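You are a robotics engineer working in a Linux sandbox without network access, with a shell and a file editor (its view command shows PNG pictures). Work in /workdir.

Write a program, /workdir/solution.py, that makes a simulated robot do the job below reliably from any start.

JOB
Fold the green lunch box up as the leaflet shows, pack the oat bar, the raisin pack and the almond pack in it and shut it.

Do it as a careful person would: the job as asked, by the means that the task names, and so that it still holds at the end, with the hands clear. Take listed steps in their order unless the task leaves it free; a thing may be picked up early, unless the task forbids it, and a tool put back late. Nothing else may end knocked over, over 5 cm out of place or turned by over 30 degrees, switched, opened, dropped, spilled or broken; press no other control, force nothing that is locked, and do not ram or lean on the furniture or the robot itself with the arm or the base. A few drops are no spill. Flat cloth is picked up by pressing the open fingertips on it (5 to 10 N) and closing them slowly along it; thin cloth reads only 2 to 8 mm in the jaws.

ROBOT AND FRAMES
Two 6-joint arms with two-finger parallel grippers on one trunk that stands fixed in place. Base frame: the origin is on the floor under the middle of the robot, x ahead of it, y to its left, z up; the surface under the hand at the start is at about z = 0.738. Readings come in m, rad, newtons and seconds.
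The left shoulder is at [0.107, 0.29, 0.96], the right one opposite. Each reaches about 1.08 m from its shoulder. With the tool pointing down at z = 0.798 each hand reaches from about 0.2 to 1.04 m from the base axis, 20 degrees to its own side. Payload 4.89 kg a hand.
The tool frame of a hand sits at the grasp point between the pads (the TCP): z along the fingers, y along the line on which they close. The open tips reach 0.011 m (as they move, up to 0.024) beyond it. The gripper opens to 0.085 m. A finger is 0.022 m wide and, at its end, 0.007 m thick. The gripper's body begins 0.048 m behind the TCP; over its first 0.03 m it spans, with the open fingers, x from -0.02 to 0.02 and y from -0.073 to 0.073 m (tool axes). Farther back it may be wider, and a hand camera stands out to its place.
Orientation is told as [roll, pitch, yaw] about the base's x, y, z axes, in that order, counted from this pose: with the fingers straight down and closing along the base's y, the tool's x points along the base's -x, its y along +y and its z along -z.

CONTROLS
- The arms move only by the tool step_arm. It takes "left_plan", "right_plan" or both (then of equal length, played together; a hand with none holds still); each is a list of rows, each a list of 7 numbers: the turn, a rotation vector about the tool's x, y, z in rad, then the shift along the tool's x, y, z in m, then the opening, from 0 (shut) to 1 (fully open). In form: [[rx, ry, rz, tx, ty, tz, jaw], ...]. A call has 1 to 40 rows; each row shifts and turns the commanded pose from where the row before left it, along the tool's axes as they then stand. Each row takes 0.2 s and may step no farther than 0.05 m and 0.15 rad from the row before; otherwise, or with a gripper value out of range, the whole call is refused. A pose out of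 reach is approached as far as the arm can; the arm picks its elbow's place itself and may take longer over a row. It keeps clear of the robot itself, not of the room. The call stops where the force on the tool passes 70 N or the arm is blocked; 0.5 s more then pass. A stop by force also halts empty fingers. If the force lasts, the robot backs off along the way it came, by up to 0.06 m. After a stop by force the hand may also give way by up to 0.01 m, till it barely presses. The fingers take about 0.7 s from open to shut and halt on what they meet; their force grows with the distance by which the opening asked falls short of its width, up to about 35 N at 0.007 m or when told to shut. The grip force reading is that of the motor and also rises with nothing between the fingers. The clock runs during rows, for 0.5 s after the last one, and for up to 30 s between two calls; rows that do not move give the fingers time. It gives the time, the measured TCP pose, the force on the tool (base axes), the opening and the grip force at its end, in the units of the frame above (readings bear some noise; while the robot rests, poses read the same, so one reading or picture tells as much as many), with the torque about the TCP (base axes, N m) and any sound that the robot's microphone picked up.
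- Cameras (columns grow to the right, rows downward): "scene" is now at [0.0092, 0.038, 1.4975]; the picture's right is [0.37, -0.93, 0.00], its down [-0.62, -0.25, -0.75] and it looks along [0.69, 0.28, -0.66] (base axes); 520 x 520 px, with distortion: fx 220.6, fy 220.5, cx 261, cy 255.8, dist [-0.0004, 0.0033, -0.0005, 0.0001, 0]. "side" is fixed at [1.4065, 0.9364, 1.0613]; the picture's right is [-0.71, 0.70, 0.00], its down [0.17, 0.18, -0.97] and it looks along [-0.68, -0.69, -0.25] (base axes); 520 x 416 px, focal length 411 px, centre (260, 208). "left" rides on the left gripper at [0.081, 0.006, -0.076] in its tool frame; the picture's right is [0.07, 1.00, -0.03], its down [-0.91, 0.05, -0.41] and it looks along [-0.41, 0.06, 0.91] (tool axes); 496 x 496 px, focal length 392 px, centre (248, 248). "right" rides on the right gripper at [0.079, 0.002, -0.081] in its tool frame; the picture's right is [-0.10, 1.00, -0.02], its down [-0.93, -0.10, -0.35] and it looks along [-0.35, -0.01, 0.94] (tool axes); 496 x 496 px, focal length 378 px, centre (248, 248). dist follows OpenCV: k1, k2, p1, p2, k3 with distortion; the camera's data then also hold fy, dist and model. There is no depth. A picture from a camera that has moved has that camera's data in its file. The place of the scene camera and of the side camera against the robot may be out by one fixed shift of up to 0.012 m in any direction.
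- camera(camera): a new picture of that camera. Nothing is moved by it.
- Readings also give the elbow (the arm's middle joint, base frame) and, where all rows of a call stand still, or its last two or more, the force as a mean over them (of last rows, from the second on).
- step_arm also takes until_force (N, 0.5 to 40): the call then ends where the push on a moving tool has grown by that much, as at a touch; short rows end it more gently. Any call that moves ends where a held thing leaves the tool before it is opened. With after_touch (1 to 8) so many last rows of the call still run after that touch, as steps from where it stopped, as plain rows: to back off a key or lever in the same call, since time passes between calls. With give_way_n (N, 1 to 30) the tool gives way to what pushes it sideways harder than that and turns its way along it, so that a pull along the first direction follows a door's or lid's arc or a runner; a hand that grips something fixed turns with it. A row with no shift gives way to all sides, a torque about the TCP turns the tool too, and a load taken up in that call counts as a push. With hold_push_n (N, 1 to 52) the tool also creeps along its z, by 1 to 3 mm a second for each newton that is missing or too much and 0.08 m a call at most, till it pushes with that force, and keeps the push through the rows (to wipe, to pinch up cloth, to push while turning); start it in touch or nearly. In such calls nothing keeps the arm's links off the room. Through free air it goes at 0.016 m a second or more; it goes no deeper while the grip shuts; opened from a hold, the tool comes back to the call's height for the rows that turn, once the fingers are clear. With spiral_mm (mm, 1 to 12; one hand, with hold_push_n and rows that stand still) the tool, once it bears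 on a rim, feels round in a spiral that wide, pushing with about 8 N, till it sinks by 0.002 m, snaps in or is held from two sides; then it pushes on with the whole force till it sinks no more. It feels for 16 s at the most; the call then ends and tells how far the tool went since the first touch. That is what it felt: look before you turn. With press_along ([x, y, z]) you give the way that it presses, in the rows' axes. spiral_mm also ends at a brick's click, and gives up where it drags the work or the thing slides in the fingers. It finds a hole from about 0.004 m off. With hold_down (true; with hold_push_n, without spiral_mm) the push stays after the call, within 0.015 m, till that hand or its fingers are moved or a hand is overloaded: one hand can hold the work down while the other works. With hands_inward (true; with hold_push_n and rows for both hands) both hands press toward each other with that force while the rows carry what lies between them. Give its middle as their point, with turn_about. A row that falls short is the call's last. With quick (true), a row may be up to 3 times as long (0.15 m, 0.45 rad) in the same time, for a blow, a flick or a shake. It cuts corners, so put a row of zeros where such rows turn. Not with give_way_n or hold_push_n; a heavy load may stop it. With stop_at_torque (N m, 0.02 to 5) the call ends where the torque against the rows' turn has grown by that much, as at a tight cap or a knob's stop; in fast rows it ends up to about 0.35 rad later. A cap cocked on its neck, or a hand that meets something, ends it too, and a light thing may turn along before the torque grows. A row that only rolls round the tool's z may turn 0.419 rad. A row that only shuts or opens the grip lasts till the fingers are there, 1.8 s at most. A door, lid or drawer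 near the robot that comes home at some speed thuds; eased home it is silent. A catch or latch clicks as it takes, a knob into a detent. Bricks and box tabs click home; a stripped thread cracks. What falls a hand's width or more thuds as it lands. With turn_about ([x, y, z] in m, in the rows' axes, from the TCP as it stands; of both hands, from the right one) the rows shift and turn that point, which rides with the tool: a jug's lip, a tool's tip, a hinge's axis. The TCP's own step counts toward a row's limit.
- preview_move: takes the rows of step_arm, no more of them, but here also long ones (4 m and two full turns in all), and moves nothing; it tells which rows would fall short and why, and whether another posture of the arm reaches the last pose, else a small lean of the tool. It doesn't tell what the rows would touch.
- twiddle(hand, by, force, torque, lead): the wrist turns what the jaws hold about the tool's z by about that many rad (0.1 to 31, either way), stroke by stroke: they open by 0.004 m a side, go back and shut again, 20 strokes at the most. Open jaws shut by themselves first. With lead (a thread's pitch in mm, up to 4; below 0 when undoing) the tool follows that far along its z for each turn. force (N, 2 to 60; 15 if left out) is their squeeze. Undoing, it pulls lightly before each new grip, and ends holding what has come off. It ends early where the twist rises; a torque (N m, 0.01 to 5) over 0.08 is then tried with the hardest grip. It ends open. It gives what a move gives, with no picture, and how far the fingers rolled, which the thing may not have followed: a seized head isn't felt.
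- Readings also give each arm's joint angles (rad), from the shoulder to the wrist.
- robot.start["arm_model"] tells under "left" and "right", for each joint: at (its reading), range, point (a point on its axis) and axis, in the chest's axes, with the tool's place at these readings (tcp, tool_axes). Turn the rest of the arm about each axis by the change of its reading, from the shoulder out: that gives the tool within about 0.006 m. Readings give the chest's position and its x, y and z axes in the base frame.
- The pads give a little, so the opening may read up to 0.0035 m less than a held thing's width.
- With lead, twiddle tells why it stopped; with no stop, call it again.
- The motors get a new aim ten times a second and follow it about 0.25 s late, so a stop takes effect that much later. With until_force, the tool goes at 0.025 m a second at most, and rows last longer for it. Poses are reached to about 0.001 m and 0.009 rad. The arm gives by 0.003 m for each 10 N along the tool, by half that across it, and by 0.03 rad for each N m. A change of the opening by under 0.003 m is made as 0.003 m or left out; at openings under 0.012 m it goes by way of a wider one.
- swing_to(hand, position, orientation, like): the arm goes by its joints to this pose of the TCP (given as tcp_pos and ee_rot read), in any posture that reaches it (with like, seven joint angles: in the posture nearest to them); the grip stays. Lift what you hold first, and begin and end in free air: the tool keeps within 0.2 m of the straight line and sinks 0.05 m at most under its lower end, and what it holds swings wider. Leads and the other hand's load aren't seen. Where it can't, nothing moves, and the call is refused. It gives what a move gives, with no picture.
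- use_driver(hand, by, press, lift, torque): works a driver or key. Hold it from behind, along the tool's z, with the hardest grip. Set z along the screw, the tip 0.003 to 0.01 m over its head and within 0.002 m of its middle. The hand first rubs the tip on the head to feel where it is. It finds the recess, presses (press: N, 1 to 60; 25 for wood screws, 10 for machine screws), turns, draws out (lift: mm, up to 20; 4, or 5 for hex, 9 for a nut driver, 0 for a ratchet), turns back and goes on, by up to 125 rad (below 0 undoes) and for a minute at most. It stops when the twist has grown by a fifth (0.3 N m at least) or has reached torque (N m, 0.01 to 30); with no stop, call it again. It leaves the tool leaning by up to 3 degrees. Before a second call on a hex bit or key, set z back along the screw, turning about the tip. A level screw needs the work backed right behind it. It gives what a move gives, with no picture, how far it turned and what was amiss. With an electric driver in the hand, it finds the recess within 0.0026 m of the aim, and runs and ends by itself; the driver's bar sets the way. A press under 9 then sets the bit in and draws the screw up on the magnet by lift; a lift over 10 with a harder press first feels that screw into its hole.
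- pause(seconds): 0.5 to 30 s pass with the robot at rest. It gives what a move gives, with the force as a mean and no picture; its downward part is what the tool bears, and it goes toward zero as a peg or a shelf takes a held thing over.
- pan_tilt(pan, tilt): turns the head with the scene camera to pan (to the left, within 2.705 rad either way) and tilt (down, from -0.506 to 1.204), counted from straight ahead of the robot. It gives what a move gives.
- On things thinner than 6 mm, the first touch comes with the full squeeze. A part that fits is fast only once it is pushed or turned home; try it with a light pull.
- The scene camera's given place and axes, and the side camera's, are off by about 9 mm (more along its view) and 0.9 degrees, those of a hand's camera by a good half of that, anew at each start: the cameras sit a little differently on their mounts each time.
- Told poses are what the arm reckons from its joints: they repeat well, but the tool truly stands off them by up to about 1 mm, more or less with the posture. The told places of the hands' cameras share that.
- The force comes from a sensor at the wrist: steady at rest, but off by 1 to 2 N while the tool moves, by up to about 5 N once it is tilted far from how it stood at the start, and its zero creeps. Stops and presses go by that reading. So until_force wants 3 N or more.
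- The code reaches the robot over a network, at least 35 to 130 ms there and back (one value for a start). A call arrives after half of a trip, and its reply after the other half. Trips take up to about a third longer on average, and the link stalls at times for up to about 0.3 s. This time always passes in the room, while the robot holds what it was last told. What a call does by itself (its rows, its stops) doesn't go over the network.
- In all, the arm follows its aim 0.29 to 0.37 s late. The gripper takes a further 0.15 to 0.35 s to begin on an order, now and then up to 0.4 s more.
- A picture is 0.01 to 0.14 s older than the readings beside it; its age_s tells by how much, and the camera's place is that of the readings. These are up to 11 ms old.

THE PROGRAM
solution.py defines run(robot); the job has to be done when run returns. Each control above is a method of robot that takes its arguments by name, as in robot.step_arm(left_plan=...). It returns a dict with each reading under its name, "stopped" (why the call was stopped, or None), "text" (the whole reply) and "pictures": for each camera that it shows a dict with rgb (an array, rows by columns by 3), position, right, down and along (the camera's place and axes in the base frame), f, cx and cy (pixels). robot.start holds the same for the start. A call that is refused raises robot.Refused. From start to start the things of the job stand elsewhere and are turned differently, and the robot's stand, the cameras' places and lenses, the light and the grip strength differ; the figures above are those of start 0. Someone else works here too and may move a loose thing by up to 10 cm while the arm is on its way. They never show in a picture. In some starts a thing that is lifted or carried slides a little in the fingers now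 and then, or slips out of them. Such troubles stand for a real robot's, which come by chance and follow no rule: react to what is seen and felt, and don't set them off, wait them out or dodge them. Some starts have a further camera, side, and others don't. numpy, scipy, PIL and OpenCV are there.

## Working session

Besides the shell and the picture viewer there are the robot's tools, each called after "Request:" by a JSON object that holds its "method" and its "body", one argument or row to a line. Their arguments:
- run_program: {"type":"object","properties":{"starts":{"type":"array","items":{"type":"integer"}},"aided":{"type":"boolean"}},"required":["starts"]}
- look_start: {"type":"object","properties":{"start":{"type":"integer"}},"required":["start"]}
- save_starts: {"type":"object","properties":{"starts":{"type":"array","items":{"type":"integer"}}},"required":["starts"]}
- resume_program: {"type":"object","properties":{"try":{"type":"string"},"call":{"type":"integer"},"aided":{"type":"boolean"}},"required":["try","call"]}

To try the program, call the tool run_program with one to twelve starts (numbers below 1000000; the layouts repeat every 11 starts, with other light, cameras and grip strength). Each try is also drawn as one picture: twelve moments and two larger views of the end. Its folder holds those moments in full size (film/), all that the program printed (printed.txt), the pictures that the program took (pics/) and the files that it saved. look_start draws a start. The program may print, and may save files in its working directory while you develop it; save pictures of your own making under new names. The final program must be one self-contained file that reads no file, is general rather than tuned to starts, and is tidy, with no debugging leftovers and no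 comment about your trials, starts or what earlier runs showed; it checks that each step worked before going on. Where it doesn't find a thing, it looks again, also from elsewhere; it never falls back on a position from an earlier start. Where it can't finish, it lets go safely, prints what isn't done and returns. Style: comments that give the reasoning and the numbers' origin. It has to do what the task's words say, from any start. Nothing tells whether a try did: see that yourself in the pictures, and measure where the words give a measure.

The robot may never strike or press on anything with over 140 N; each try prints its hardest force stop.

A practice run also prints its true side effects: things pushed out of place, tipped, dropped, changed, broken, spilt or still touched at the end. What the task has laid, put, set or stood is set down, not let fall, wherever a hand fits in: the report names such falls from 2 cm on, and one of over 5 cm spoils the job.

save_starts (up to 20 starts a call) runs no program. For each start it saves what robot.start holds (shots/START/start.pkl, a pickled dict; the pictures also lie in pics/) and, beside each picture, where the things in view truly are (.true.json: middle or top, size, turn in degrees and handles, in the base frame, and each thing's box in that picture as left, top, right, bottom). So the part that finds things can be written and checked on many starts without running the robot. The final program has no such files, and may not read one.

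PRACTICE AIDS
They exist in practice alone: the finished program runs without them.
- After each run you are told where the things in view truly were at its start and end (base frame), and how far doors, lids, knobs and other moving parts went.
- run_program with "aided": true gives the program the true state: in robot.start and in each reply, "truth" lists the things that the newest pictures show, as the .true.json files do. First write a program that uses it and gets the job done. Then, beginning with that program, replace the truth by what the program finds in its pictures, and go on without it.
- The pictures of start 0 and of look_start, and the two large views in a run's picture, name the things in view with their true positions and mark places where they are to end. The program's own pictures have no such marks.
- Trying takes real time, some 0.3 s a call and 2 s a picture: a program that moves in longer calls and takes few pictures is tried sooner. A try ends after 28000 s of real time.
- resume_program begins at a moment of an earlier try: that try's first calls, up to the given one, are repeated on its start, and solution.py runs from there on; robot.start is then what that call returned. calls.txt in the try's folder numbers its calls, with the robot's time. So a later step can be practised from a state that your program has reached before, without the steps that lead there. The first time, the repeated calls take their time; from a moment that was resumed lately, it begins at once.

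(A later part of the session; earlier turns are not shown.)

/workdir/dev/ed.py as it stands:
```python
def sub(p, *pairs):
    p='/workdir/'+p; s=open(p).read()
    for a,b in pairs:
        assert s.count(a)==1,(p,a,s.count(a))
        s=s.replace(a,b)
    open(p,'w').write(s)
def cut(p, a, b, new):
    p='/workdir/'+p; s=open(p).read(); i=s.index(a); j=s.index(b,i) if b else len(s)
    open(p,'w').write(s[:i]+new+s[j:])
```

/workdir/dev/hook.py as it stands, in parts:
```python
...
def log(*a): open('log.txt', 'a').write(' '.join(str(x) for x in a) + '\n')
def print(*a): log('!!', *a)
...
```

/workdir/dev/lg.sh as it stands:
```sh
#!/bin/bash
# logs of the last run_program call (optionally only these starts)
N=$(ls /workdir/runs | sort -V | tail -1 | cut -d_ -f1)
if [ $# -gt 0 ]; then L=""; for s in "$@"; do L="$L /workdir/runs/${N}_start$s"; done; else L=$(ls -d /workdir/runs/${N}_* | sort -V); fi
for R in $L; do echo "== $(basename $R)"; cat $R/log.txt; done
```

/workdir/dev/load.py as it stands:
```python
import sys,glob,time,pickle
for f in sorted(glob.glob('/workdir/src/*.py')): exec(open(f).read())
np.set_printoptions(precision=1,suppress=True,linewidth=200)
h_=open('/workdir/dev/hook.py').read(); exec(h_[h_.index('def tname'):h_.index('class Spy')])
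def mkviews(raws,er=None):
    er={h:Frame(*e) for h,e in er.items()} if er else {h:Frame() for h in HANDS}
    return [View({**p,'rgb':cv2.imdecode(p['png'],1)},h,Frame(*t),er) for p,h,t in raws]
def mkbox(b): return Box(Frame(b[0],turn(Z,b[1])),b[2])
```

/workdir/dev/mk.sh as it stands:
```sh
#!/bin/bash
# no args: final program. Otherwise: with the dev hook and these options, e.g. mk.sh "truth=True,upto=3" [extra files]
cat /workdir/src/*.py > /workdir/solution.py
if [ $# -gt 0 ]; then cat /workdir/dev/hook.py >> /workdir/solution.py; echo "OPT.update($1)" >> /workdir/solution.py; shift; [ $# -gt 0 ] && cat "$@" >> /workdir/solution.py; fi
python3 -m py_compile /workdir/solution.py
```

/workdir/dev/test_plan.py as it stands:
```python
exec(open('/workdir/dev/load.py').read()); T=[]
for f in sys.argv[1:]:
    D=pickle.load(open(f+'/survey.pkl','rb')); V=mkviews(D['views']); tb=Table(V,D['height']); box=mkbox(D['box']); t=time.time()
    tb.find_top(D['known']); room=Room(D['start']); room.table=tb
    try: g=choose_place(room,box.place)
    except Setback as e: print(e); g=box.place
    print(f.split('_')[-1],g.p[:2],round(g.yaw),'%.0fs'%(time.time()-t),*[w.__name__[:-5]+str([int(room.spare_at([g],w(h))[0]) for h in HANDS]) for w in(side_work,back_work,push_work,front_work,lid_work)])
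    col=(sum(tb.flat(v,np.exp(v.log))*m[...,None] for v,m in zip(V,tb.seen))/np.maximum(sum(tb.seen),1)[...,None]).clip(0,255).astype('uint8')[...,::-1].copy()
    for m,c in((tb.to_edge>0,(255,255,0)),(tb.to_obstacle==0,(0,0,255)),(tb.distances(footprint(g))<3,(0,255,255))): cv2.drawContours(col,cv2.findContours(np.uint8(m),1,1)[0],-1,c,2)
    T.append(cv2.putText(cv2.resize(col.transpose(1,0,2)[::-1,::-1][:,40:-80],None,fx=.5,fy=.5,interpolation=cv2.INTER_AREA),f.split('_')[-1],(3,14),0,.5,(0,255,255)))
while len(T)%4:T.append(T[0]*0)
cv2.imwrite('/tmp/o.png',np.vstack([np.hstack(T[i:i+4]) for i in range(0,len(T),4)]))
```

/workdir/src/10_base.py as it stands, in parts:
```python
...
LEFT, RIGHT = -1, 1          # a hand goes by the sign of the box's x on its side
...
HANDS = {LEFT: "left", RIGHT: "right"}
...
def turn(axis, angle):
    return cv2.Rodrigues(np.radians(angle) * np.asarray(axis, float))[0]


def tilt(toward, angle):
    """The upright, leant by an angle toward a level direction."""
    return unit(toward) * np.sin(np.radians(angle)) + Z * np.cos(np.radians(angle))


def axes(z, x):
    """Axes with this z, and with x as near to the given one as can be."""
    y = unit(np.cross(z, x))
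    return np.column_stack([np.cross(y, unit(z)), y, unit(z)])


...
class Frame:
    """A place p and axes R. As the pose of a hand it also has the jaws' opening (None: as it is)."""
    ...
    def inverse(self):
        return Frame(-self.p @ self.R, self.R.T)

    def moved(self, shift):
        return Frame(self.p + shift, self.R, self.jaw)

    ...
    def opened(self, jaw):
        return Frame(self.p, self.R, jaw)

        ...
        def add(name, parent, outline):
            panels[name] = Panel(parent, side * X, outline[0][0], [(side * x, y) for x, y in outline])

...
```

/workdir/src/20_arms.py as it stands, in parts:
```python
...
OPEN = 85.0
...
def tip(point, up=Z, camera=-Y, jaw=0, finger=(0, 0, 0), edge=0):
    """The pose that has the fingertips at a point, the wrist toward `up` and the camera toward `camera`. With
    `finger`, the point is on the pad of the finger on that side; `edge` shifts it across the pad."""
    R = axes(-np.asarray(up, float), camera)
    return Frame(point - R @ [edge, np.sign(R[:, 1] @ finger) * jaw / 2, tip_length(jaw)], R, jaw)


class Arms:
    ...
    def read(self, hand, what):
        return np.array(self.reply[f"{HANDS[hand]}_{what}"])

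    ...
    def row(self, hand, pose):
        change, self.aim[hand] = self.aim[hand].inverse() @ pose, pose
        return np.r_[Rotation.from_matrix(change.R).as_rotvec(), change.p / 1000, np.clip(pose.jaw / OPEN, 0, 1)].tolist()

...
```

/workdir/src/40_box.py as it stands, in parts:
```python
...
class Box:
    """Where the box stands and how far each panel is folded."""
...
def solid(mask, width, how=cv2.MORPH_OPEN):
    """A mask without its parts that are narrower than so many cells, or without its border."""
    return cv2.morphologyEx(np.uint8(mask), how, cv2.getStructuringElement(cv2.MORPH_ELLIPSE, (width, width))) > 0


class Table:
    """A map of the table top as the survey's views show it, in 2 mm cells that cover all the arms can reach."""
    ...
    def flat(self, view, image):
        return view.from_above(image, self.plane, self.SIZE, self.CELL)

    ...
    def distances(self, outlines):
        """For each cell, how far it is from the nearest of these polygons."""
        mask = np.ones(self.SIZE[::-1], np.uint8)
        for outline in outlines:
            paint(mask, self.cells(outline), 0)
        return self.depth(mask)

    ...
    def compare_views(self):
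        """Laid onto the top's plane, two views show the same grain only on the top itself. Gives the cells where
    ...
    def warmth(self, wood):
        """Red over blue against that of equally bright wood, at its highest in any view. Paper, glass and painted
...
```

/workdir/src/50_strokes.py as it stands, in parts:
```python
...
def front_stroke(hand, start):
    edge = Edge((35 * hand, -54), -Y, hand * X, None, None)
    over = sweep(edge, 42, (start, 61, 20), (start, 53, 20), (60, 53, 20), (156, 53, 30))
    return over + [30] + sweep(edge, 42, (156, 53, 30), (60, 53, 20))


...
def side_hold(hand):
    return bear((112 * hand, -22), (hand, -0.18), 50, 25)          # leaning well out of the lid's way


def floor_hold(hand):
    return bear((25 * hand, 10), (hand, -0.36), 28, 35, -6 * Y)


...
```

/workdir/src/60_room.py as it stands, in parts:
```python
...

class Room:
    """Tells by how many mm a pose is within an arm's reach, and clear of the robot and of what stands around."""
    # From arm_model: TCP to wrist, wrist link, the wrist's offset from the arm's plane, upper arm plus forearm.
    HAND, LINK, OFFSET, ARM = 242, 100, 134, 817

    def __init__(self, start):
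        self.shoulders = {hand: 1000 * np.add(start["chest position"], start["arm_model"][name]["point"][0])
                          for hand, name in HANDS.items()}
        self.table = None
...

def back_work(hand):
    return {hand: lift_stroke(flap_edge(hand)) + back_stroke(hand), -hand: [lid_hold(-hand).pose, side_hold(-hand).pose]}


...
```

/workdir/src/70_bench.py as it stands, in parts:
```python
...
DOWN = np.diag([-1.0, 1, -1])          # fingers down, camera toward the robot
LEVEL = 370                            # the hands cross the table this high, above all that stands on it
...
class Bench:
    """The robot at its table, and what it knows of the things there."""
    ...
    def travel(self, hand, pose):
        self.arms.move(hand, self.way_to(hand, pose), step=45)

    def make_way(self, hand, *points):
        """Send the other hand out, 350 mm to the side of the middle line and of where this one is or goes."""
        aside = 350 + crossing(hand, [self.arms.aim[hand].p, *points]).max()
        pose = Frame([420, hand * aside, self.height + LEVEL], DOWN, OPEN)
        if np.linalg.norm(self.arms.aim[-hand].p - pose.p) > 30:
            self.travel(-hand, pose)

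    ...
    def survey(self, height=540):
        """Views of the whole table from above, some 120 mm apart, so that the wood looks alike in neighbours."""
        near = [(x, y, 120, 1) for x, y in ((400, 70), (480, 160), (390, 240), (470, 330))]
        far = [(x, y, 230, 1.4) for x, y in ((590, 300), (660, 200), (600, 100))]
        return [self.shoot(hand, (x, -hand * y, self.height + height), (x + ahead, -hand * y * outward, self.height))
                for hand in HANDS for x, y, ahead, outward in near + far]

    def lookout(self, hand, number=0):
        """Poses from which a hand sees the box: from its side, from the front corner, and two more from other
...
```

View /workdir/runs/041_start0/film.png

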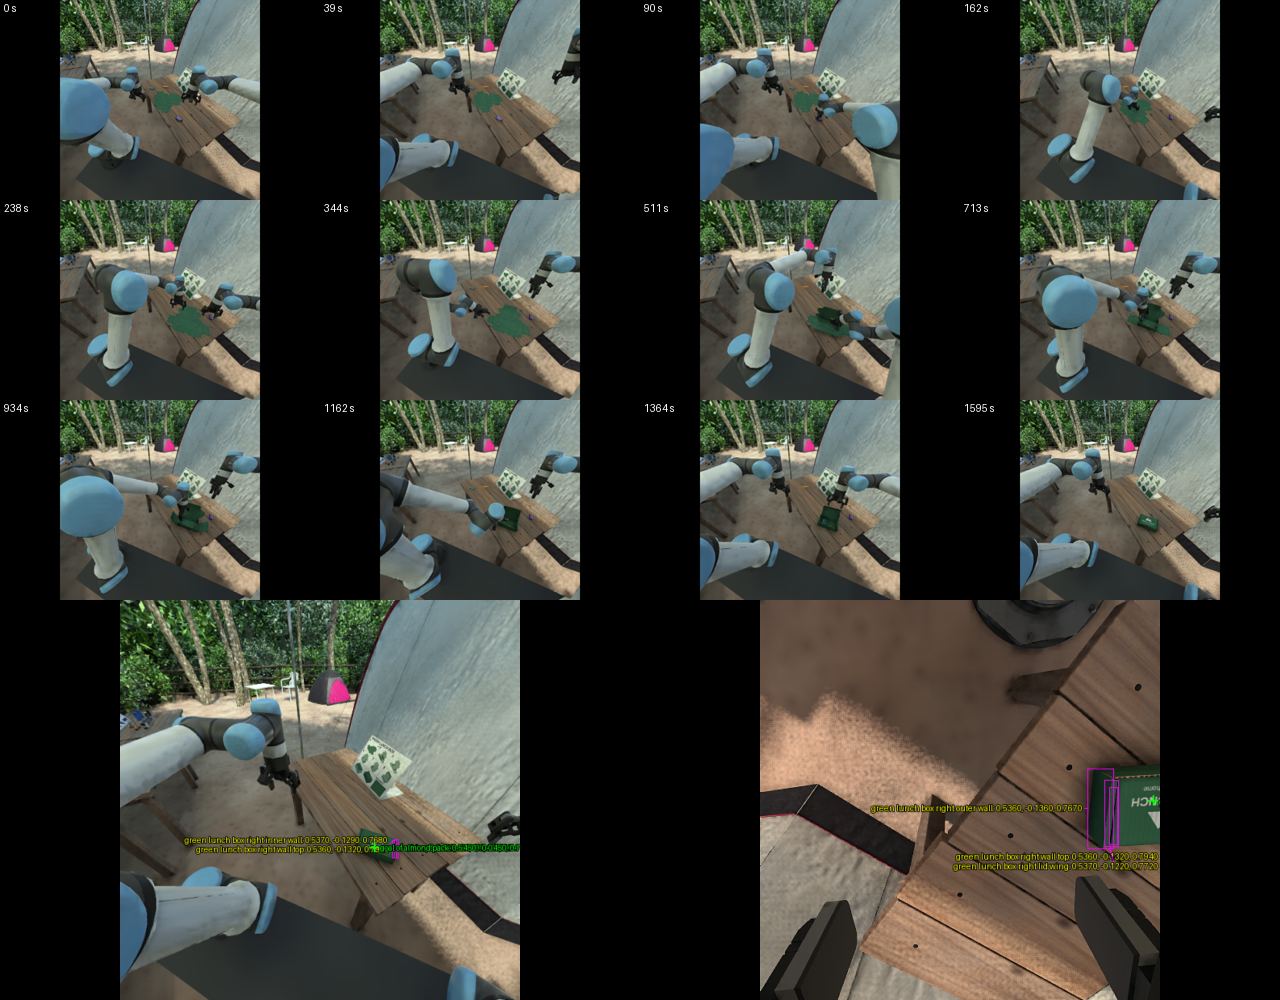

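```bash
cd /workdir; cp -r src /tmp/src_041; python3 dev/test_plan.py runs/041_*
```

```text
start0 [545. -45.] -90 2s side[138, 71] back[0, 34] push[27, 59] front[291, 237] lid[142, 189]
start2 [ 530. -195.] -70 3s side[115, 82] back[-55, 65] push[-40, 43] front[194, 113] lid[84, 198]
start3 [ 440. -255.] -50 2s side[148, 52] back[-18, 6] push[39, 74] front[122, 30] lid[113, 104]
the arms have no room round the blank anywhere
start8 [759.5 361.3] -143 3s side[-204, -118] back[-60, -158] push[-196, -55] front[-55, -151] lid[-32, -159]
```

View /tmp/o.png

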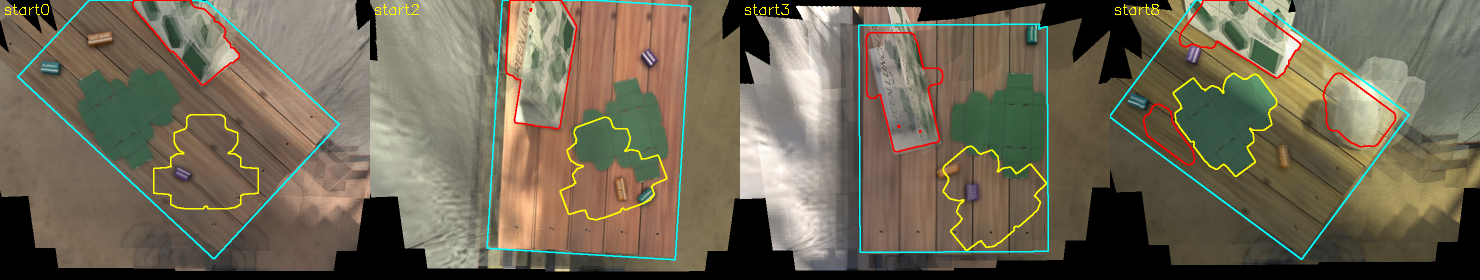

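```bash
cd /workdir && cat > /tmp/x.py <<'EOF'
def run(robot):
    b = Bench(robot); a = b.arms
    for h in HANDS: b.make_way(h)
    def preview(ways):
        plans = {}
        for h, way in ways.items():
            keep = a.aim[h]; plans[HANDS[h] + '_plan'] = [a.row(h, p if p.jaw is not None else p.opened(40)) for p in way]; a.aim[h] = keep
        t = time.time(); r = robot.preview_move(**plans); return r, time.time() - t
    P = Frame([515, -202, 734], turn(Z, -65))
    st = [P @ p for p in front_stroke(LEFT, 20) if isinstance(p, Frame)][:32:4]
    r, t = preview({LEFT: st, RIGHT: [P @ floor_hold(RIGHT).pose] * len(st)}); log(t, list(r), r['text'])
    P = Frame([434, -247, 737], turn(Z, -48))
    r, t = preview({LEFT: [P.moved([x, 0, 0]) @ side_hold(LEFT).pose for x in (90, 60, 30, 0, 60)]}); log(t, r['text'])
EOF
dev/mk.sh "truth=False" /tmp/x.py
cat > /tmp/t.py <<'EOF'
exec(open('/workdir/dev/load.py').read()); T=[]
D=pickle.load(open('runs/041_start8/survey.pkl','rb')); V=mkviews(D['views']); tb=Table(V,D['height'])
agree,differ,judged=tb.compare_views(); to_known=tb.distances(D['known'])
w=tb.warmth(solid(agree,17)&(to_known>15))
crop=lambda im: cv2.resize(im.transpose(1,0,2)[::-1,::-1][0:400,40:700],None,fx=.55,fy=.55,interpolation=cv2.INTER_AREA)
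g=[tb.flat(v,v.log.mean(2)) for v in V]
for i,j in((4,5),(5,6),(11,12)): T.append(crop(np.dstack([(128+500*(g[i]-g[j])*(tb.seen[i]&tb.seen[j])).clip(0,255)]*3).astype('uint8')))
T.append(crop(np.dstack([differ*200,agree*200,(w<-.15)*200]).astype('uint8')))
cv2.imwrite('/tmp/o.png',np.hstack(T))
EOF
python3 /tmp/t.py
```

```text
(no output)
```

View /tmp/o.png

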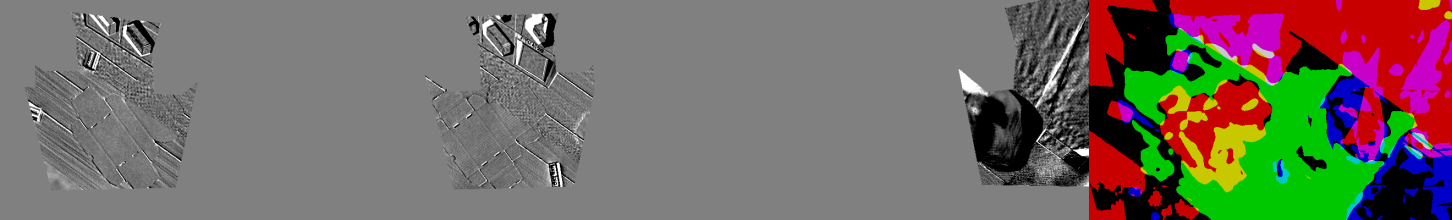

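Request:
{"method": "run_program", "body": {
  "starts": [0],
  "aided": true
}}

```text
start 0: the program ran to its end; ended at 8 s after 7 calls; force stops 0; side effects: none; picture: runs/042_start0/film.png
truly, at the start (base frame, m): green lunch box middle [0.788, 0.311, 0.739], turned -148.0 degrees; oat bar middle [1.1, 0.37, 0.746], turned -80.0 degrees; green lunch box inside top [0.79, 0.307, 0.741], turned -148.0 degrees; raisin pack middle [0.569, 0.049, 0.745], turned 63.0 degrees; almond pack middle [0.989, 0.563, 0.745], turned -96.0 degrees; green lunch box right front ear middle [0.652, 0.32, 0.739], turned to 0.0 degrees (shut 90.0, open 0.0); green lunch box right inner wall middle [0.636, 0.216, 0.739], turned to -0.0 degrees (shut 90.0, open 0.0); green lunch box right wall top middle [0.662, 0.232, 0.739], turned to -0.0 degrees (shut 90.0, open 0.0); green lunch box front wall middle [0.745, 0.38, 0.739], turned to -0.0 degrees (shut 90.0, open 0.0); green lunch box right outer wall middle [0.688, 0.248, 0.739], turned to 0.0 degrees (shut 90.0, open 0.0); green lunch box right back ear middle [0.737, 0.184, 0.739], turned to -0.0 degrees (shut 90.0, open 0.0); green lunch box right lid wing middle [0.79, 0.12, 0.739], turned to 0.0 degrees (shut 90.0, open 0.0); green lunch box left front ear middle [0.84, 0.438, 0.739], turned to 0.0 degrees (shut 90.0, open 0.0)
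truly, at the end (base frame, m): green lunch box middle [0.788, 0.311, 0.739], turned -148.0 degrees; oat bar middle [1.1, 0.37, 0.746], turned -80.0 degrees; green lunch box inside top [0.79, 0.307, 0.741], turned -148.0 degrees; raisin pack middle [0.569, 0.049, 0.745], turned 63.0 degrees; almond pack middle [0.989, 0.563, 0.745], turned -96.0 degrees; green lunch box right front ear middle [0.652, 0.32, 0.739], turned to 0.0 degrees (shut 90.0, open 0.0); green lunch box right inner wall middle [0.636, 0.216, 0.739], turned to -0.0 degrees (shut 90.0, open 0.0)
truly, parts that move: green lunch box right front ear turns from 90 (shut) to 0 (open) degrees: 0 at the start, 0 to 0 on the way, 0 at the end; green lunch box right inner wall turns from 90 (shut) to 0 (open) degrees: -0 at the start, -0 to -0 on the way, -0 at the end; green lunch box right wall top turns from 90 (shut) to 0 (open) degrees: -0 at the start, -0 to -0 on the way, -0 at the end; green lunch box front wall turns from 90 (shut) to 0 (open) degrees: -0 at the start, -0 to -0 on the way, -0 at the end; green lunch box right outer wall turns from 90 (shut) to 0 (open) degrees: 0 at the start, 0 to 0 on the way, 0 at the end; green lunch box right back ear turns from 90 (shut) to 0 (open) degrees: -0 at the start, -0 to -0 on the way, -0 at the end; green lunch box right lid wing turns from 90 (shut) to 0 (open) degrees: 0 at the start, 0 to 0 on the way, 0 at the end; green lunch box left front ear turns from 90 (shut) to 0 (open) degrees: 0 at the start, 0 to 0 on the way, 0 at the end
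```

```bash
cd /workdir && dev/lg.sh
```

```text
== 042_start0
0.10384845733642578 ['stopped', 'text', 'every row is in reach', 'truth', 'pictures'] every row is in reach
0.12322759628295898 left hand would fall short: row 3, 4, 5 (row 3: the arm would meet the robot's body; short by 0.033 m and 0.0 rad; no clear posture reaches the last pose from here; it does with the tool turned by [-0.209, -0.052, -0.157] rad about the base axes)
```

```bash
cd /workdir
cat > /tmp/x.py <<'EOF'
def run(robot):
    b = Bench(robot); a = b.arms; rng = np.random.default_rng(0); out = []
    for h in HANDS: b.make_way(h)
    def preview(h, pose):
        keep = a.aim[h]; row = a.row(h, pose); a.aim[h] = keep
        r = robot.preview_move(**{HANDS[h] + '_plan': [row]})
        out.append((h, [(f.p, f.R) for f in (keep, pose, a.aim[-h])], r['text']))
    def rnd(lo, hi, lean):
        return tip(rng.uniform(lo, hi) + 738 * Z, tilt(turn(Z, rng.uniform(-100, 60)) @ -X, rng.uniform(*lean)), turn(Z, rng.uniform(-90, 40)) @ -X, 20)
    b.travel(RIGHT, Frame([420, -520, 1108], DOWN, OPEN))
    b.travel(LEFT, Frame([520, 50, 930], DOWN, OPEN))
    for i in range(500): preview(LEFT, rnd([290, -200, 3], [480, 200, 60], (25, 58)))
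    b.make_way(RIGHT)
    P = Frame([500, -220, 738], turn(Z, -65)); b.box = Box(P)
    for pose in (P @ floor_hold(RIGHT).pose.moved(25 * Z), b.lookout(RIGHT)):
        b.travel(RIGHT, pose); b.travel(LEFT, Frame([480, 60, 1000], DOWN, OPEN))
        for i in range(300): preview(LEFT, rnd([330, -260, 30], [480, -80, 380], (0, 35)))
    pickle.dump((out, {k: robot.start[k] for k in ('chest position', 'arm_model')}), open('prev.pkl', 'wb')); log(len(out))
EOF
dev/mk.sh "truth=False" /tmp/x.py
```

```text
(no output)
```

Request:
{"method": "run_program", "body": {
  "starts": [0],
  "aided": true
}}

```text
start 0: the program ran to its end; ended at 82 s after 1112 calls; force stops 0; side effects: none; picture: runs/043_start0/film.png
truly, at the start (base frame, m): green lunch box middle [0.788, 0.311, 0.739], turned -148.0 degrees; oat bar middle [1.1, 0.37, 0.746], turned -80.0 degrees; green lunch box inside top [0.79, 0.307, 0.741], turned -148.0 degrees; raisin pack middle [0.569, 0.049, 0.745], turned 63.0 degrees; almond pack middle [0.989, 0.563, 0.745], turned -96.0 degrees; green lunch box right front ear middle [0.652, 0.32, 0.739], turned to 0.0 degrees (shut 90.0, open 0.0); green lunch box right inner wall middle [0.636, 0.216, 0.739], turned to -0.0 degrees (shut 90.0, open 0.0); green lunch box right wall top middle [0.662, 0.232, 0.739], turned to -0.0 degrees (shut 90.0, open 0.0); green lunch box front wall middle [0.745, 0.38, 0.739], turned to -0.0 degrees (shut 90.0, open 0.0); green lunch box right outer wall middle [0.688, 0.248, 0.739], turned to 0.0 degrees (shut 90.0, open 0.0); green lunch box right back ear middle [0.737, 0.184, 0.739], turned to -0.0 degrees (shut 90.0, open 0.0); green lunch box right lid wing middle [0.79,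 0.12, 0.739], turned to 0.0 degrees (shut 90.0, open 0.0); green lunch box left front ear middle [0.84, 0.438, 0.739], turned to 0.0 degrees (shut 90.0, open 0.0)
truly, at the end (base frame, m): green lunch box middle [0.788, 0.311, 0.739], turned -148.0 degrees; oat bar middle [1.1, 0.37, 0.746], turned -80.0 degrees; green lunch box inside top [0.79, 0.307, 0.741], turned -148.0 degrees; raisin pack middle [0.569, 0.049, 0.745], turned 63.0 degrees; almond pack middle [0.989, 0.563, 0.745], turned -96.0 degrees; green lunch box right inner wall middle [0.636, 0.216, 0.739], turned to -0.0 degrees (shut 90.0, open 0.0); green lunch box right wall top middle [0.662, 0.232, 0.739], turned to -0.0 degrees (shut 90.0, open 0.0); green lunch box right outer wall middle [0.688, 0.248, 0.739], turned to 0.0 degrees (shut 90.0, open 0.0); green lunch box right back ear middle [0.737, 0.184, 0.739], turned to -0.0 degrees (shut 90.0, open 0.0); green lunch box right front ear middle [0.652, 0.32, 0.739], turned to 0.0 degrees (shut 90.0, open 0.0); green lunch box right lid wing middle [0.79, 0.12, 0.739], turned to 0.0 degrees (shut 90.0, open 0.0)
truly, parts that move: green lunch box right front ear turns from 90 (shut) to 0 (open) degrees: 0 at the start, 0 to 0 on the way, 0 at the end; green lunch box right inner wall turns from 90 (shut) to 0 (open) degrees: -0 at the start, -0 to -0 on the way, -0 at the end; green lunch box right wall top turns from 90 (shut) to 0 (open) degrees: -0 at the start, -0 to -0 on the way, -0 at the end; green lunch box front wall turns from 90 (shut) to 0 (open) degrees: -0 at the start, -0 to -0 on the way, -0 at the end; green lunch box right outer wall turns from 90 (shut) to 0 (open) degrees: 0 at the start, 0 to 0 on the way, 0 at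 the end; green lunch box right back ear turns from 90 (shut) to 0 (open) degrees: -0 at the start, -0 to -0 on the way, -0 at the end; green lunch box right lid wing turns from 90 (shut) to 0 (open) degrees: 0 at the start, 0 to 0 on the way, 0 at the end; green lunch box left front ear turns from 90 (shut) to 0 (open) degrees: 0 at the start, 0 to 0 on the way, 0 at the end
```

```bash
cd /workdir && dev/lg.sh; python3 - <<'EOF'
import pickle,re,collections,numpy as np
o,st=pickle.load(open('/workdir/runs/043_start0/prev.pkl','rb'))
for part in (o[:500],o[500:800],o[800:]):
    print(collections.Counter((re.search(r'row 1: ([^;]*)',t) or [0,'ok'])[1] for _,_,t in part))
np.set_printoptions(precision=3,suppress=True)
print(np.array(st['arm_model']['left']['point']))
EOF
```

```text
== 043_start0
1100
Counter({'ok': 411, "the arm would meet the robot's body": 66, 'the arm would meet the other arm': 23})
Counter({'ok': 260, 'the arm would meet the other arm': 40})
Counter({'ok': 288, 'the arm would meet the other arm': 12})
[[0.06  0.42  0.   ]
 [0.107 0.29  0.   ]
 [0.107 0.29  0.   ]
 [0.001 0.391 0.42 ]
 [0.338 0.514 0.263]
 [0.382 0.395 0.263]
 [0.475 0.429 0.163]]
```

```bash
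cd /workdir && python3 - <<'EOF'
exec(open('/workdir/dev/ed.py').read())
cut('src/60_room.py','class Room:','def back_work(hand):','''def distinct(stroke):
    """A stroke's poses, but only one of those that lie within some 25 mm and 10 degrees of each other."""
    poses = {(*np.round(pose.p / 25), *np.round(6 * pose.R[:, 2])): pose for pose in stroke if isinstance(pose, Frame)}
    return list(poses.values())


class Room:
    """Tells by how many mm a pose is within an arm's reach, and clear of the robot and of what stands around.
    Poses may come as arrays of places p and axes R."""
    # From arm_model: TCP to wrist, wrist link, offset of wrist and upper arm from the forearm's plane, the two long links.
    HAND, LINK, OFFSET, UPPER, FORE = 242, 100, 134, 425, 392
    # An arm is taken as balls: fingertips, knuckles, camera and flange; three for the wrist, three on the forearm,
    # three across the elbow and three on the upper arm.
    ON_HAND = np.array([(0, 0, 10), (0, 0, -45), (80, 0, -80), (0, 0, -150)])
    RADII = np.array([25, 60, 35, 45, 55, 55, 55, 42, 42, 42, 60, 60, 60, 55, 55, 55])

    def __init__(self, start):
        self.shoulders = {hand: 1000 * np.add(start["chest position"], start["arm_model"][name]["point"][0])
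                          for hand, name in HANDS.items()}
        self.table = None
        self.to_box = np.full(Table.SIZE[::-1], np.inf)          # the box counts too while snacks are fetched

    def posture(self, hand, p, R):
        """The balls' centres with the elbow up, and the reach to spare: the last 10 mm are left unused, as a straight
        arm follows badly, and within 200 of the shoulder the hand would meet its own arm."""
        shoulder, wrist = self.shoulders[hand], p - self.HAND * R[..., 2]
        x, y, _ = np.moveaxis(wrist - shoulder, -1, 0)
        out = np.sqrt(np.maximum(x * x + y * y - self.OFFSET ** 2, 1))
        pan = np.arctan2(y, x) - hand * np.arctan2(self.OFFSET, out)
        across = np.stack([-np.sin(pan), np.cos(pan), 0 * pan], -1)
        link, inboard = np.cross(R[..., 2], across), hand * self.OFFSET * across
        second = wrist - self.LINK * link / np.linalg.norm(link, axis=-1, keepdims=True)
        end = second - inboard
        length = np.linalg.norm(end - shoulder, axis=-1, keepdims=True)
        along = (length ** 2 + self.UPPER ** 2 - self.FORE ** 2) / (2 * length)
        up = np.sqrt(np.maximum(self.UPPER ** 2 - along ** 2, 0))
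        elbow = shoulder + (along * (end - shoulder) + up * np.cross(end - shoulder, across)) / length
        balls = [p + R @ centre for centre in self.ON_HAND] + [wrist, second]
        balls += [end + part * (elbow - end) for part in (0, 0.25, 0.5, 0.75, 1)] + [elbow + 0.6 * inboard]
        balls += [elbow + 1.15 * inboard] + [elbow + inboard + part * (shoulder - elbow) for part in (0.2, 0.4, 0.65)]
        return np.stack(balls, -2), np.minimum(self.UPPER + self.FORE - 10 - length[..., 0], out - 200)

    def reach(self, hand, p, R):
        return self.posture(hand, p, R)[1]


''')
EOF
cat > /tmp/t.py <<'EOF'
exec(open('/workdir/dev/load.py').read()); import re
o,st=pickle.load(open('/workdir/runs/043_start0/prev.pkl','rb')); room=Room(st); r=room.RADII
lab=np.array([0 if 'every' in t else 1 if 'body' in t else 2 for _,_,t in o])
B=np.array([room.posture(h,*f[1])[0] for h,f,_ in o]); O=np.array([room.posture(-h,*f[2])[0] for h,f,_ in o])
G=np.linalg.norm(B[:,:,None]-O[:,None],axis=-1)-r[:,None]-r; g=G.min((1,2))
for s in(slice(0,500),slice(500,800),slice(800,None)):
    print('clash',np.sort(g[s][lab[s]==2])[-12:],'ok',np.sort(g[s][lab[s]==0])[:14])
import matplotlib; matplotlib.use('Agg'); import matplotlib.pyplot as P
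f,ax=P.subplots(2,3,figsize=(13,7))
for k,i in enumerate((4,5,6)):
    c=np.array(['0.7','r','b'])[lab[:500]]; ax[0,k].scatter(B[:500,i,0],B[:500,i,1],c=c,s=8); ax[1,k].scatter(B[:500,i,0],B[:500,i,2],c=c,s=8)
P.tight_layout(); P.savefig('/tmp/o.png',dpi=80)
EOF
python3 /tmp/t.py
```

```text
clash [ 63.1  64.7  66.1  68.4  74.1  76.6  79.8  89.5  90.1  91.9  97.2 110.1] ok [42.3 64.  78.8 81.4 84.  87.6 89.2 92.4 92.5 93.6 97.9 98.3 98.9 99.9]
clash [ 2.7  4.   5.5  5.5  7.2  9.  11.6 13.3 18.  24.5 26.7 28.2] ok [-49.1 -45.4 -23.  -19.  -14.5 -13.3 -11.2  -8.9  -7.7  -4.4  -4.1  -3.6  -1.3  -0.8]
clash [-37.8 -28.5 -24.4 -21.9 -10.3  -6.4  -1.7  -1.    1.6   4.2   4.2  32.3] ok [ 4.5 12.2 15.9 19.4 21.3 24.6 25.  25.2 28.6 33.9 34.6 35.9 36.4 36.5]Traceback (most recent call last):
  File "/tmp/t.py", line 8, in <module>
    import matplotlib; matplotlib.use('Agg'); import matplotlib.pyplot as P
    ^^^^^^^^^^^^^^^^^
ModuleNotFoundError: No module named 'matplotlib'
```

View /tmp/o.png

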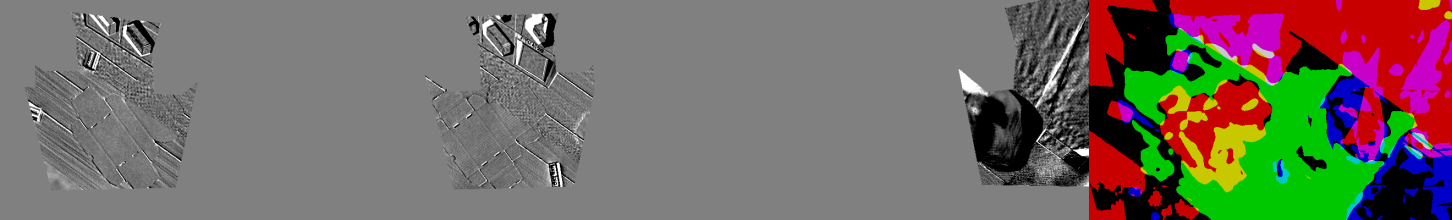

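```bash
cd /workdir && python3 - <<'EOF'
exec(open('/workdir/dev/ed.py').read())
sub('src/60_room.py',('for part in (0.2, 0.4, 0.65)]','for part in (0.2, 0.4, 0.6, 0.8, 1)]'),('60, 60, 60, 55, 55, 55])','60, 60, 70, 55, 55, 55, 55, 85])'),('three on the upper arm','five on the upper arm'))
EOF
cat > /tmp/t.py <<'EOF'
exec(open('/workdir/dev/load.py').read()); import re
o,st=pickle.load(open('/workdir/runs/043_start0/prev.pkl','rb')); room=Room(st); r=room.RADII
lab=np.array([0 if 'every' in t else 1 if 'body' in t else 2 for _,_,t in o])
B=np.array([room.posture(h,*f[1])[0] for h,f,_ in o]); O=np.array([room.posture(-h,*f[2])[0] for h,f,_ in o])
G=np.linalg.norm(B[:,:,None]-O[:,None],axis=-1)-r[:,None]-r; g=G.min((1,2)); w=[np.unravel_index(x.argmin(),x.shape) for x in G]
for s in(range(0,500),range(500,800),range(800,1100)):
    f=lambda l:[f'{g[i]:.0f}({w[i][0]},{w[i][1]})' for i in sorted((i for i in s if lab[i]==l),key=lambda i:g[i])]
    print('clash',*f(2)[-8:],'\n  ok',*f(0)[:10])
m=lab[:500]<2; b=B[:500][m][:,:8]; y=lab[:500][m]==1; res=[]
for X0 in range(60,260,10):
  for Z0 in range(760,900,10):
    d=(np.hypot(np.maximum(b[...,0]-X0,0),np.maximum(b[...,2]-Z0,0))-r[:8]).min(1)
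    for cx in range(-100,60,20):
      for R in range(0,160,10):
        e=np.minimum(d,(np.hypot(b[...,0]-cx,b[...,1])-R-r[:8]).min(1)); res.append((int(((e<0)!=y).sum()),X0,Z0,cx,R))
print(sorted(res)[:12])
for i in(4,5,6): print(i,b[y][:,i].min(0),b[y][:,i].max(0),b[~y][:,i].min(0))
EOF
python3 /tmp/t.py
```

```text
clash -4(4,17) -3(4,17) -0(4,17) 1(4,17) 1(4,17) 2(4,17) 7(4,17) 7(4,17) 
  ok -6(4,17) -4(4,17) 2(4,17) 4(4,17) 5(4,17) 6(4,17) 8(4,17) 9(4,17) 10(4,17) 11(4,17)
clash -1(4,12) 3(4,12) 4(1,5) 12(4,13) 14(4,12) 15(4,12) 17(4,12) 18(4,12) 
  ok -49(1,1) -45(1,1) -23(1,1) -19(1,1) -15(1,5) -13(1,1) -11(1,1) -9(1,2) -8(1,2) -4(1,1)
clash -20(4,12) -12(4,12) -6(4,13) -6(4,12) -1(5,13) 2(5,13) 4(4,13) 24(4,12) 
  ok 5(4,5) 6(5,12) 9(5,12) 11(5,12) 12(5,14) 15(5,12) 19(5,12) 24(4,12) 25(4,12) 25(4,14)
[(40, 140, 820, -100, 140), (40, 140, 820, -80, 120), (40, 140, 820, -60, 100), (40, 140, 820, -40, 80), (41, 140, 820, -100, 0), (41, 140, 820, -100, 10), (41, 140, 820, -100, 20), (41, 140, 820, -100, 30), (41, 140, 820, -100, 40), (41, 140, 820, -100, 50), (41, 140, 820, -100, 60), (41, 140, 820, -100, 70)]
4 [  75.6 -185.3  884.3] [ 334.9  404.3 1008.5] [ 106.  -348.5  885.4]
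5 [ 38.6 -89.  822.2] [ 239.9  352.6 1000.1] [  56.6 -268.8  820.4]
6 [ 72.3 -56.  822.2] [ 297.7  466.2 1000.1] [ 162.  -201.6  820.4]
```

```bash
cd /workdir && cat > /tmp/t.py <<'EOF'
exec(open('/workdir/dev/load.py').read()); import re
o,st=pickle.load(open('/workdir/runs/043_start0/prev.pkl','rb')); room=Room(st); r=room.RADII; o=o[:500]
lab=np.array([0 if 'every' in t else 1 if 'body' in t else 2 for _,_,t in o])
B=np.array([room.posture(h,*f[1])[0] for h,f,_ in o]); T=[]
for i in(4,5,6):
    im=np.full((720,450,3),255,'uint8')
    for x in range(0,450,100): cv2.line(im,(x,0),(x,720),(220,220,220))
    cv2.line(im,(0,280),(450,280),(0,160,0)); cv2.line(im,(0,700),(450,700),(0,160,0))
    for b,l in zip(B[:,i],lab):
        c=[(160,160,160),(0,0,255),(255,0,0)][l]; cv2.circle(im,(int(b[0]),int(280-b[1]/2)),2,c,-1); cv2.circle(im,(int(b[0]),int(700-(b[2]-800))),2,c,-1)
    T.append(im)
cv2.imwrite('/tmp/o.png',np.hstack(T))
EOF
python3 /tmp/t.py
```

```text
(no output)
```

View /tmp/o.png

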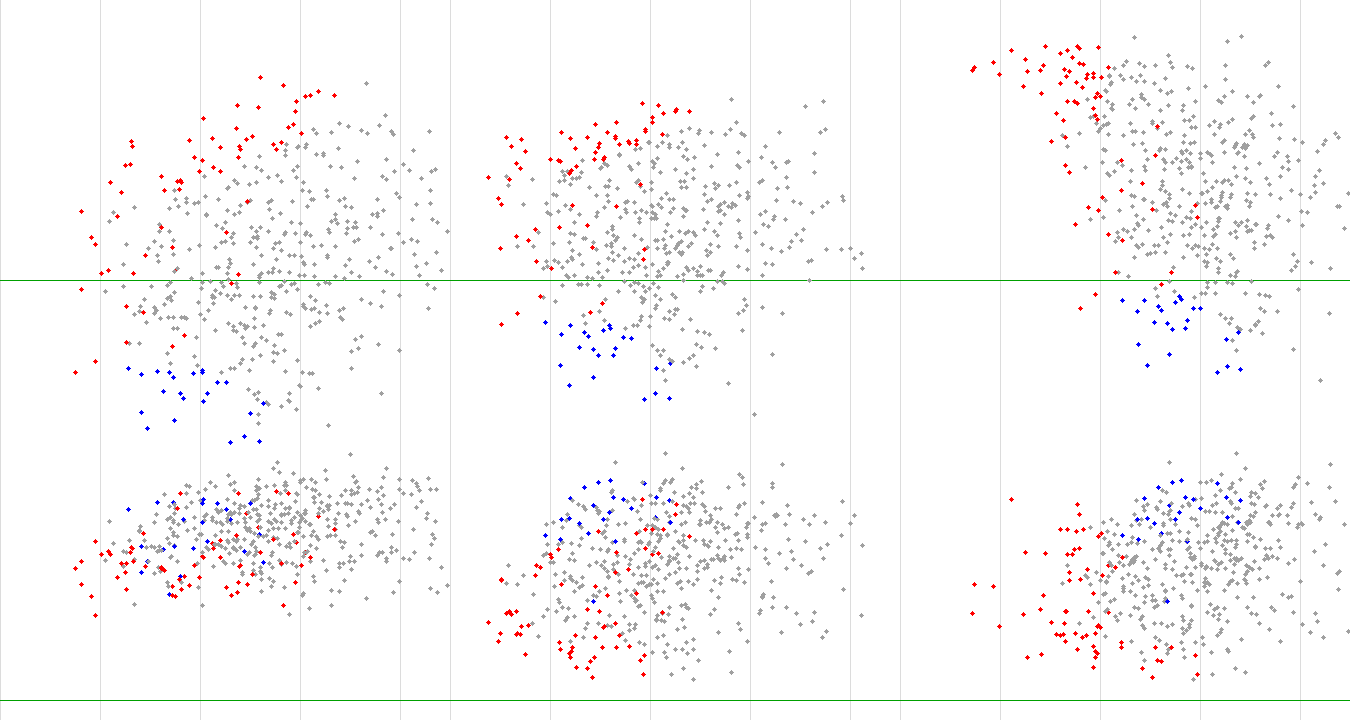

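```bash
cd /workdir && cat > /tmp/t.py <<'EOF'
exec(open('/workdir/dev/load.py').read()); import re
o,st=pickle.load(open('/workdir/runs/043_start0/prev.pkl','rb')); room=Room(st); r=room.RADII; o=o[:500]
lab=np.array([0 if 'every' in t else 1 if 'body' in t else 2 for _,_,t in o])
B=np.array([room.posture(h,*f[1])[0] for h,f,_ in o]); m=lab<2; b=B[m][:,:8]; y=lab[m]==1; res=[]
L=np.linalg.norm((b[:,6]-room.shoulders[LEFT])[:,:2],axis=1)
for X0 in range(100,300,10):
  for Z0 in range(760,850,5):
    d=(np.hypot(np.maximum(b[...,0]-X0,0),np.maximum(b[...,2]-Z0,0))-r[:8]).min(1)
    for L0 in range(120,220,5): res.append((int(((np.minimum(d,L-L0)<0)!=y).sum()),X0,Z0,L0))
print(sorted(res)[:8]); _,X0,Z0,L0=min(res)
d=(np.hypot(np.maximum(b[...,0]-X0,0),np.maximum(b[...,2]-Z0,0))-r[:8]).min(1)
for i in np.where((np.minimum(d,L-L0)<0)!=y)[0]: print(y[i],round(d[i]),round(L[i]-L0),b[i,5],b[i,6])
EOF
python3 /tmp/t.py
```

```text
[(13, 150, 800, 150), (13, 150, 805, 150), (14, 140, 805, 150), (14, 160, 800, 150), (15, 140, 820, 150), (15, 150, 800, 145), (15, 150, 805, 145), (16, 140, 805, 145)]
True 8 164 [ 78.4  79.5 874.7] [198.6 138.8 874.7]
True 17 0 [153.4 241.9 872.3] [200.4 367.4 872.3]
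False -6 263 [128.3  -8.9 995.2] [247.7  52.  995.2]
True 29 154 [ 66.6  88.  888.6] [188.1 144.5 888.6]
False -2 84 [ 96.5 153.1 946.3] [202.6 234.9 946.3]
False 49 0 [198.1 274.  955.3] [209.3 407.6 955.3]
False 65 -10 [132.3 239.9 922.6] [187.8 361.9 922.6]
True 0 140 [109.6 104.3 857.4] [221.1 178.7 857.4]
False -3 221 [ 97.   27.3 955.5] [218.2  84.4 955.5]
True 2 142 [ 85.3 100.  924.8] [202.3 165.4 924.8]
True 16 20 [ 38.6 204.6 877.5] [151.5 276.7 877.5]
True 8 209 [194.2  61.3 844.3] [295.3 149.2 844.3]
True 2 78 [190.9 190.2 839.8] [257.6 306.4 839.8]
```

```bash
cd /workdir && cat > /tmp/t.py <<'EOF'
exec(open('/workdir/dev/load.py').read())
a=np.radians(22); along=np.array([-np.sin(a),0,np.cos(a)]); M=Frame([80,0,-80],np.column_stack([Y,np.cross(along,Y),along]))
for eye,target,camera in [((190, 110, 420), (0, 30, 40), (1, 0, 0)),((190, -170, 420), (0, 30, 40), (1, -2, 0)),((150, 20, 540), (0, 60, 0), (0, -1, 0)),((150, -40, 260), (130, 20, 0), (0, -1, 0))]:
    al=np.subtract(target,eye); P=Frame(eye,axes(al,np.cross(al,camera)))@M.inverse(); print(P(11*Z),(P.R[:,2]/P.R[2,2]).round(2).tolist(),P.R[:,0].round(2).tolist())
EOF
python3 /tmp/t.py
```

```text
[103.7  92.5 336.7] [0.07, 0.21, 1.0] [1.0, -0.01, -0.07]
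[133.1 -89.6 349.5] [0.29, -0.1, 1.0] [0.4, -0.89, -0.21]
[120.2  68.1 432.9] [0.28, 0.34, 1.0] [0.08, -0.95, 0.3]
[142.1  24.7 157.9] [0.08, 0.16, 1.0] [0.01, -0.99, 0.16]
```

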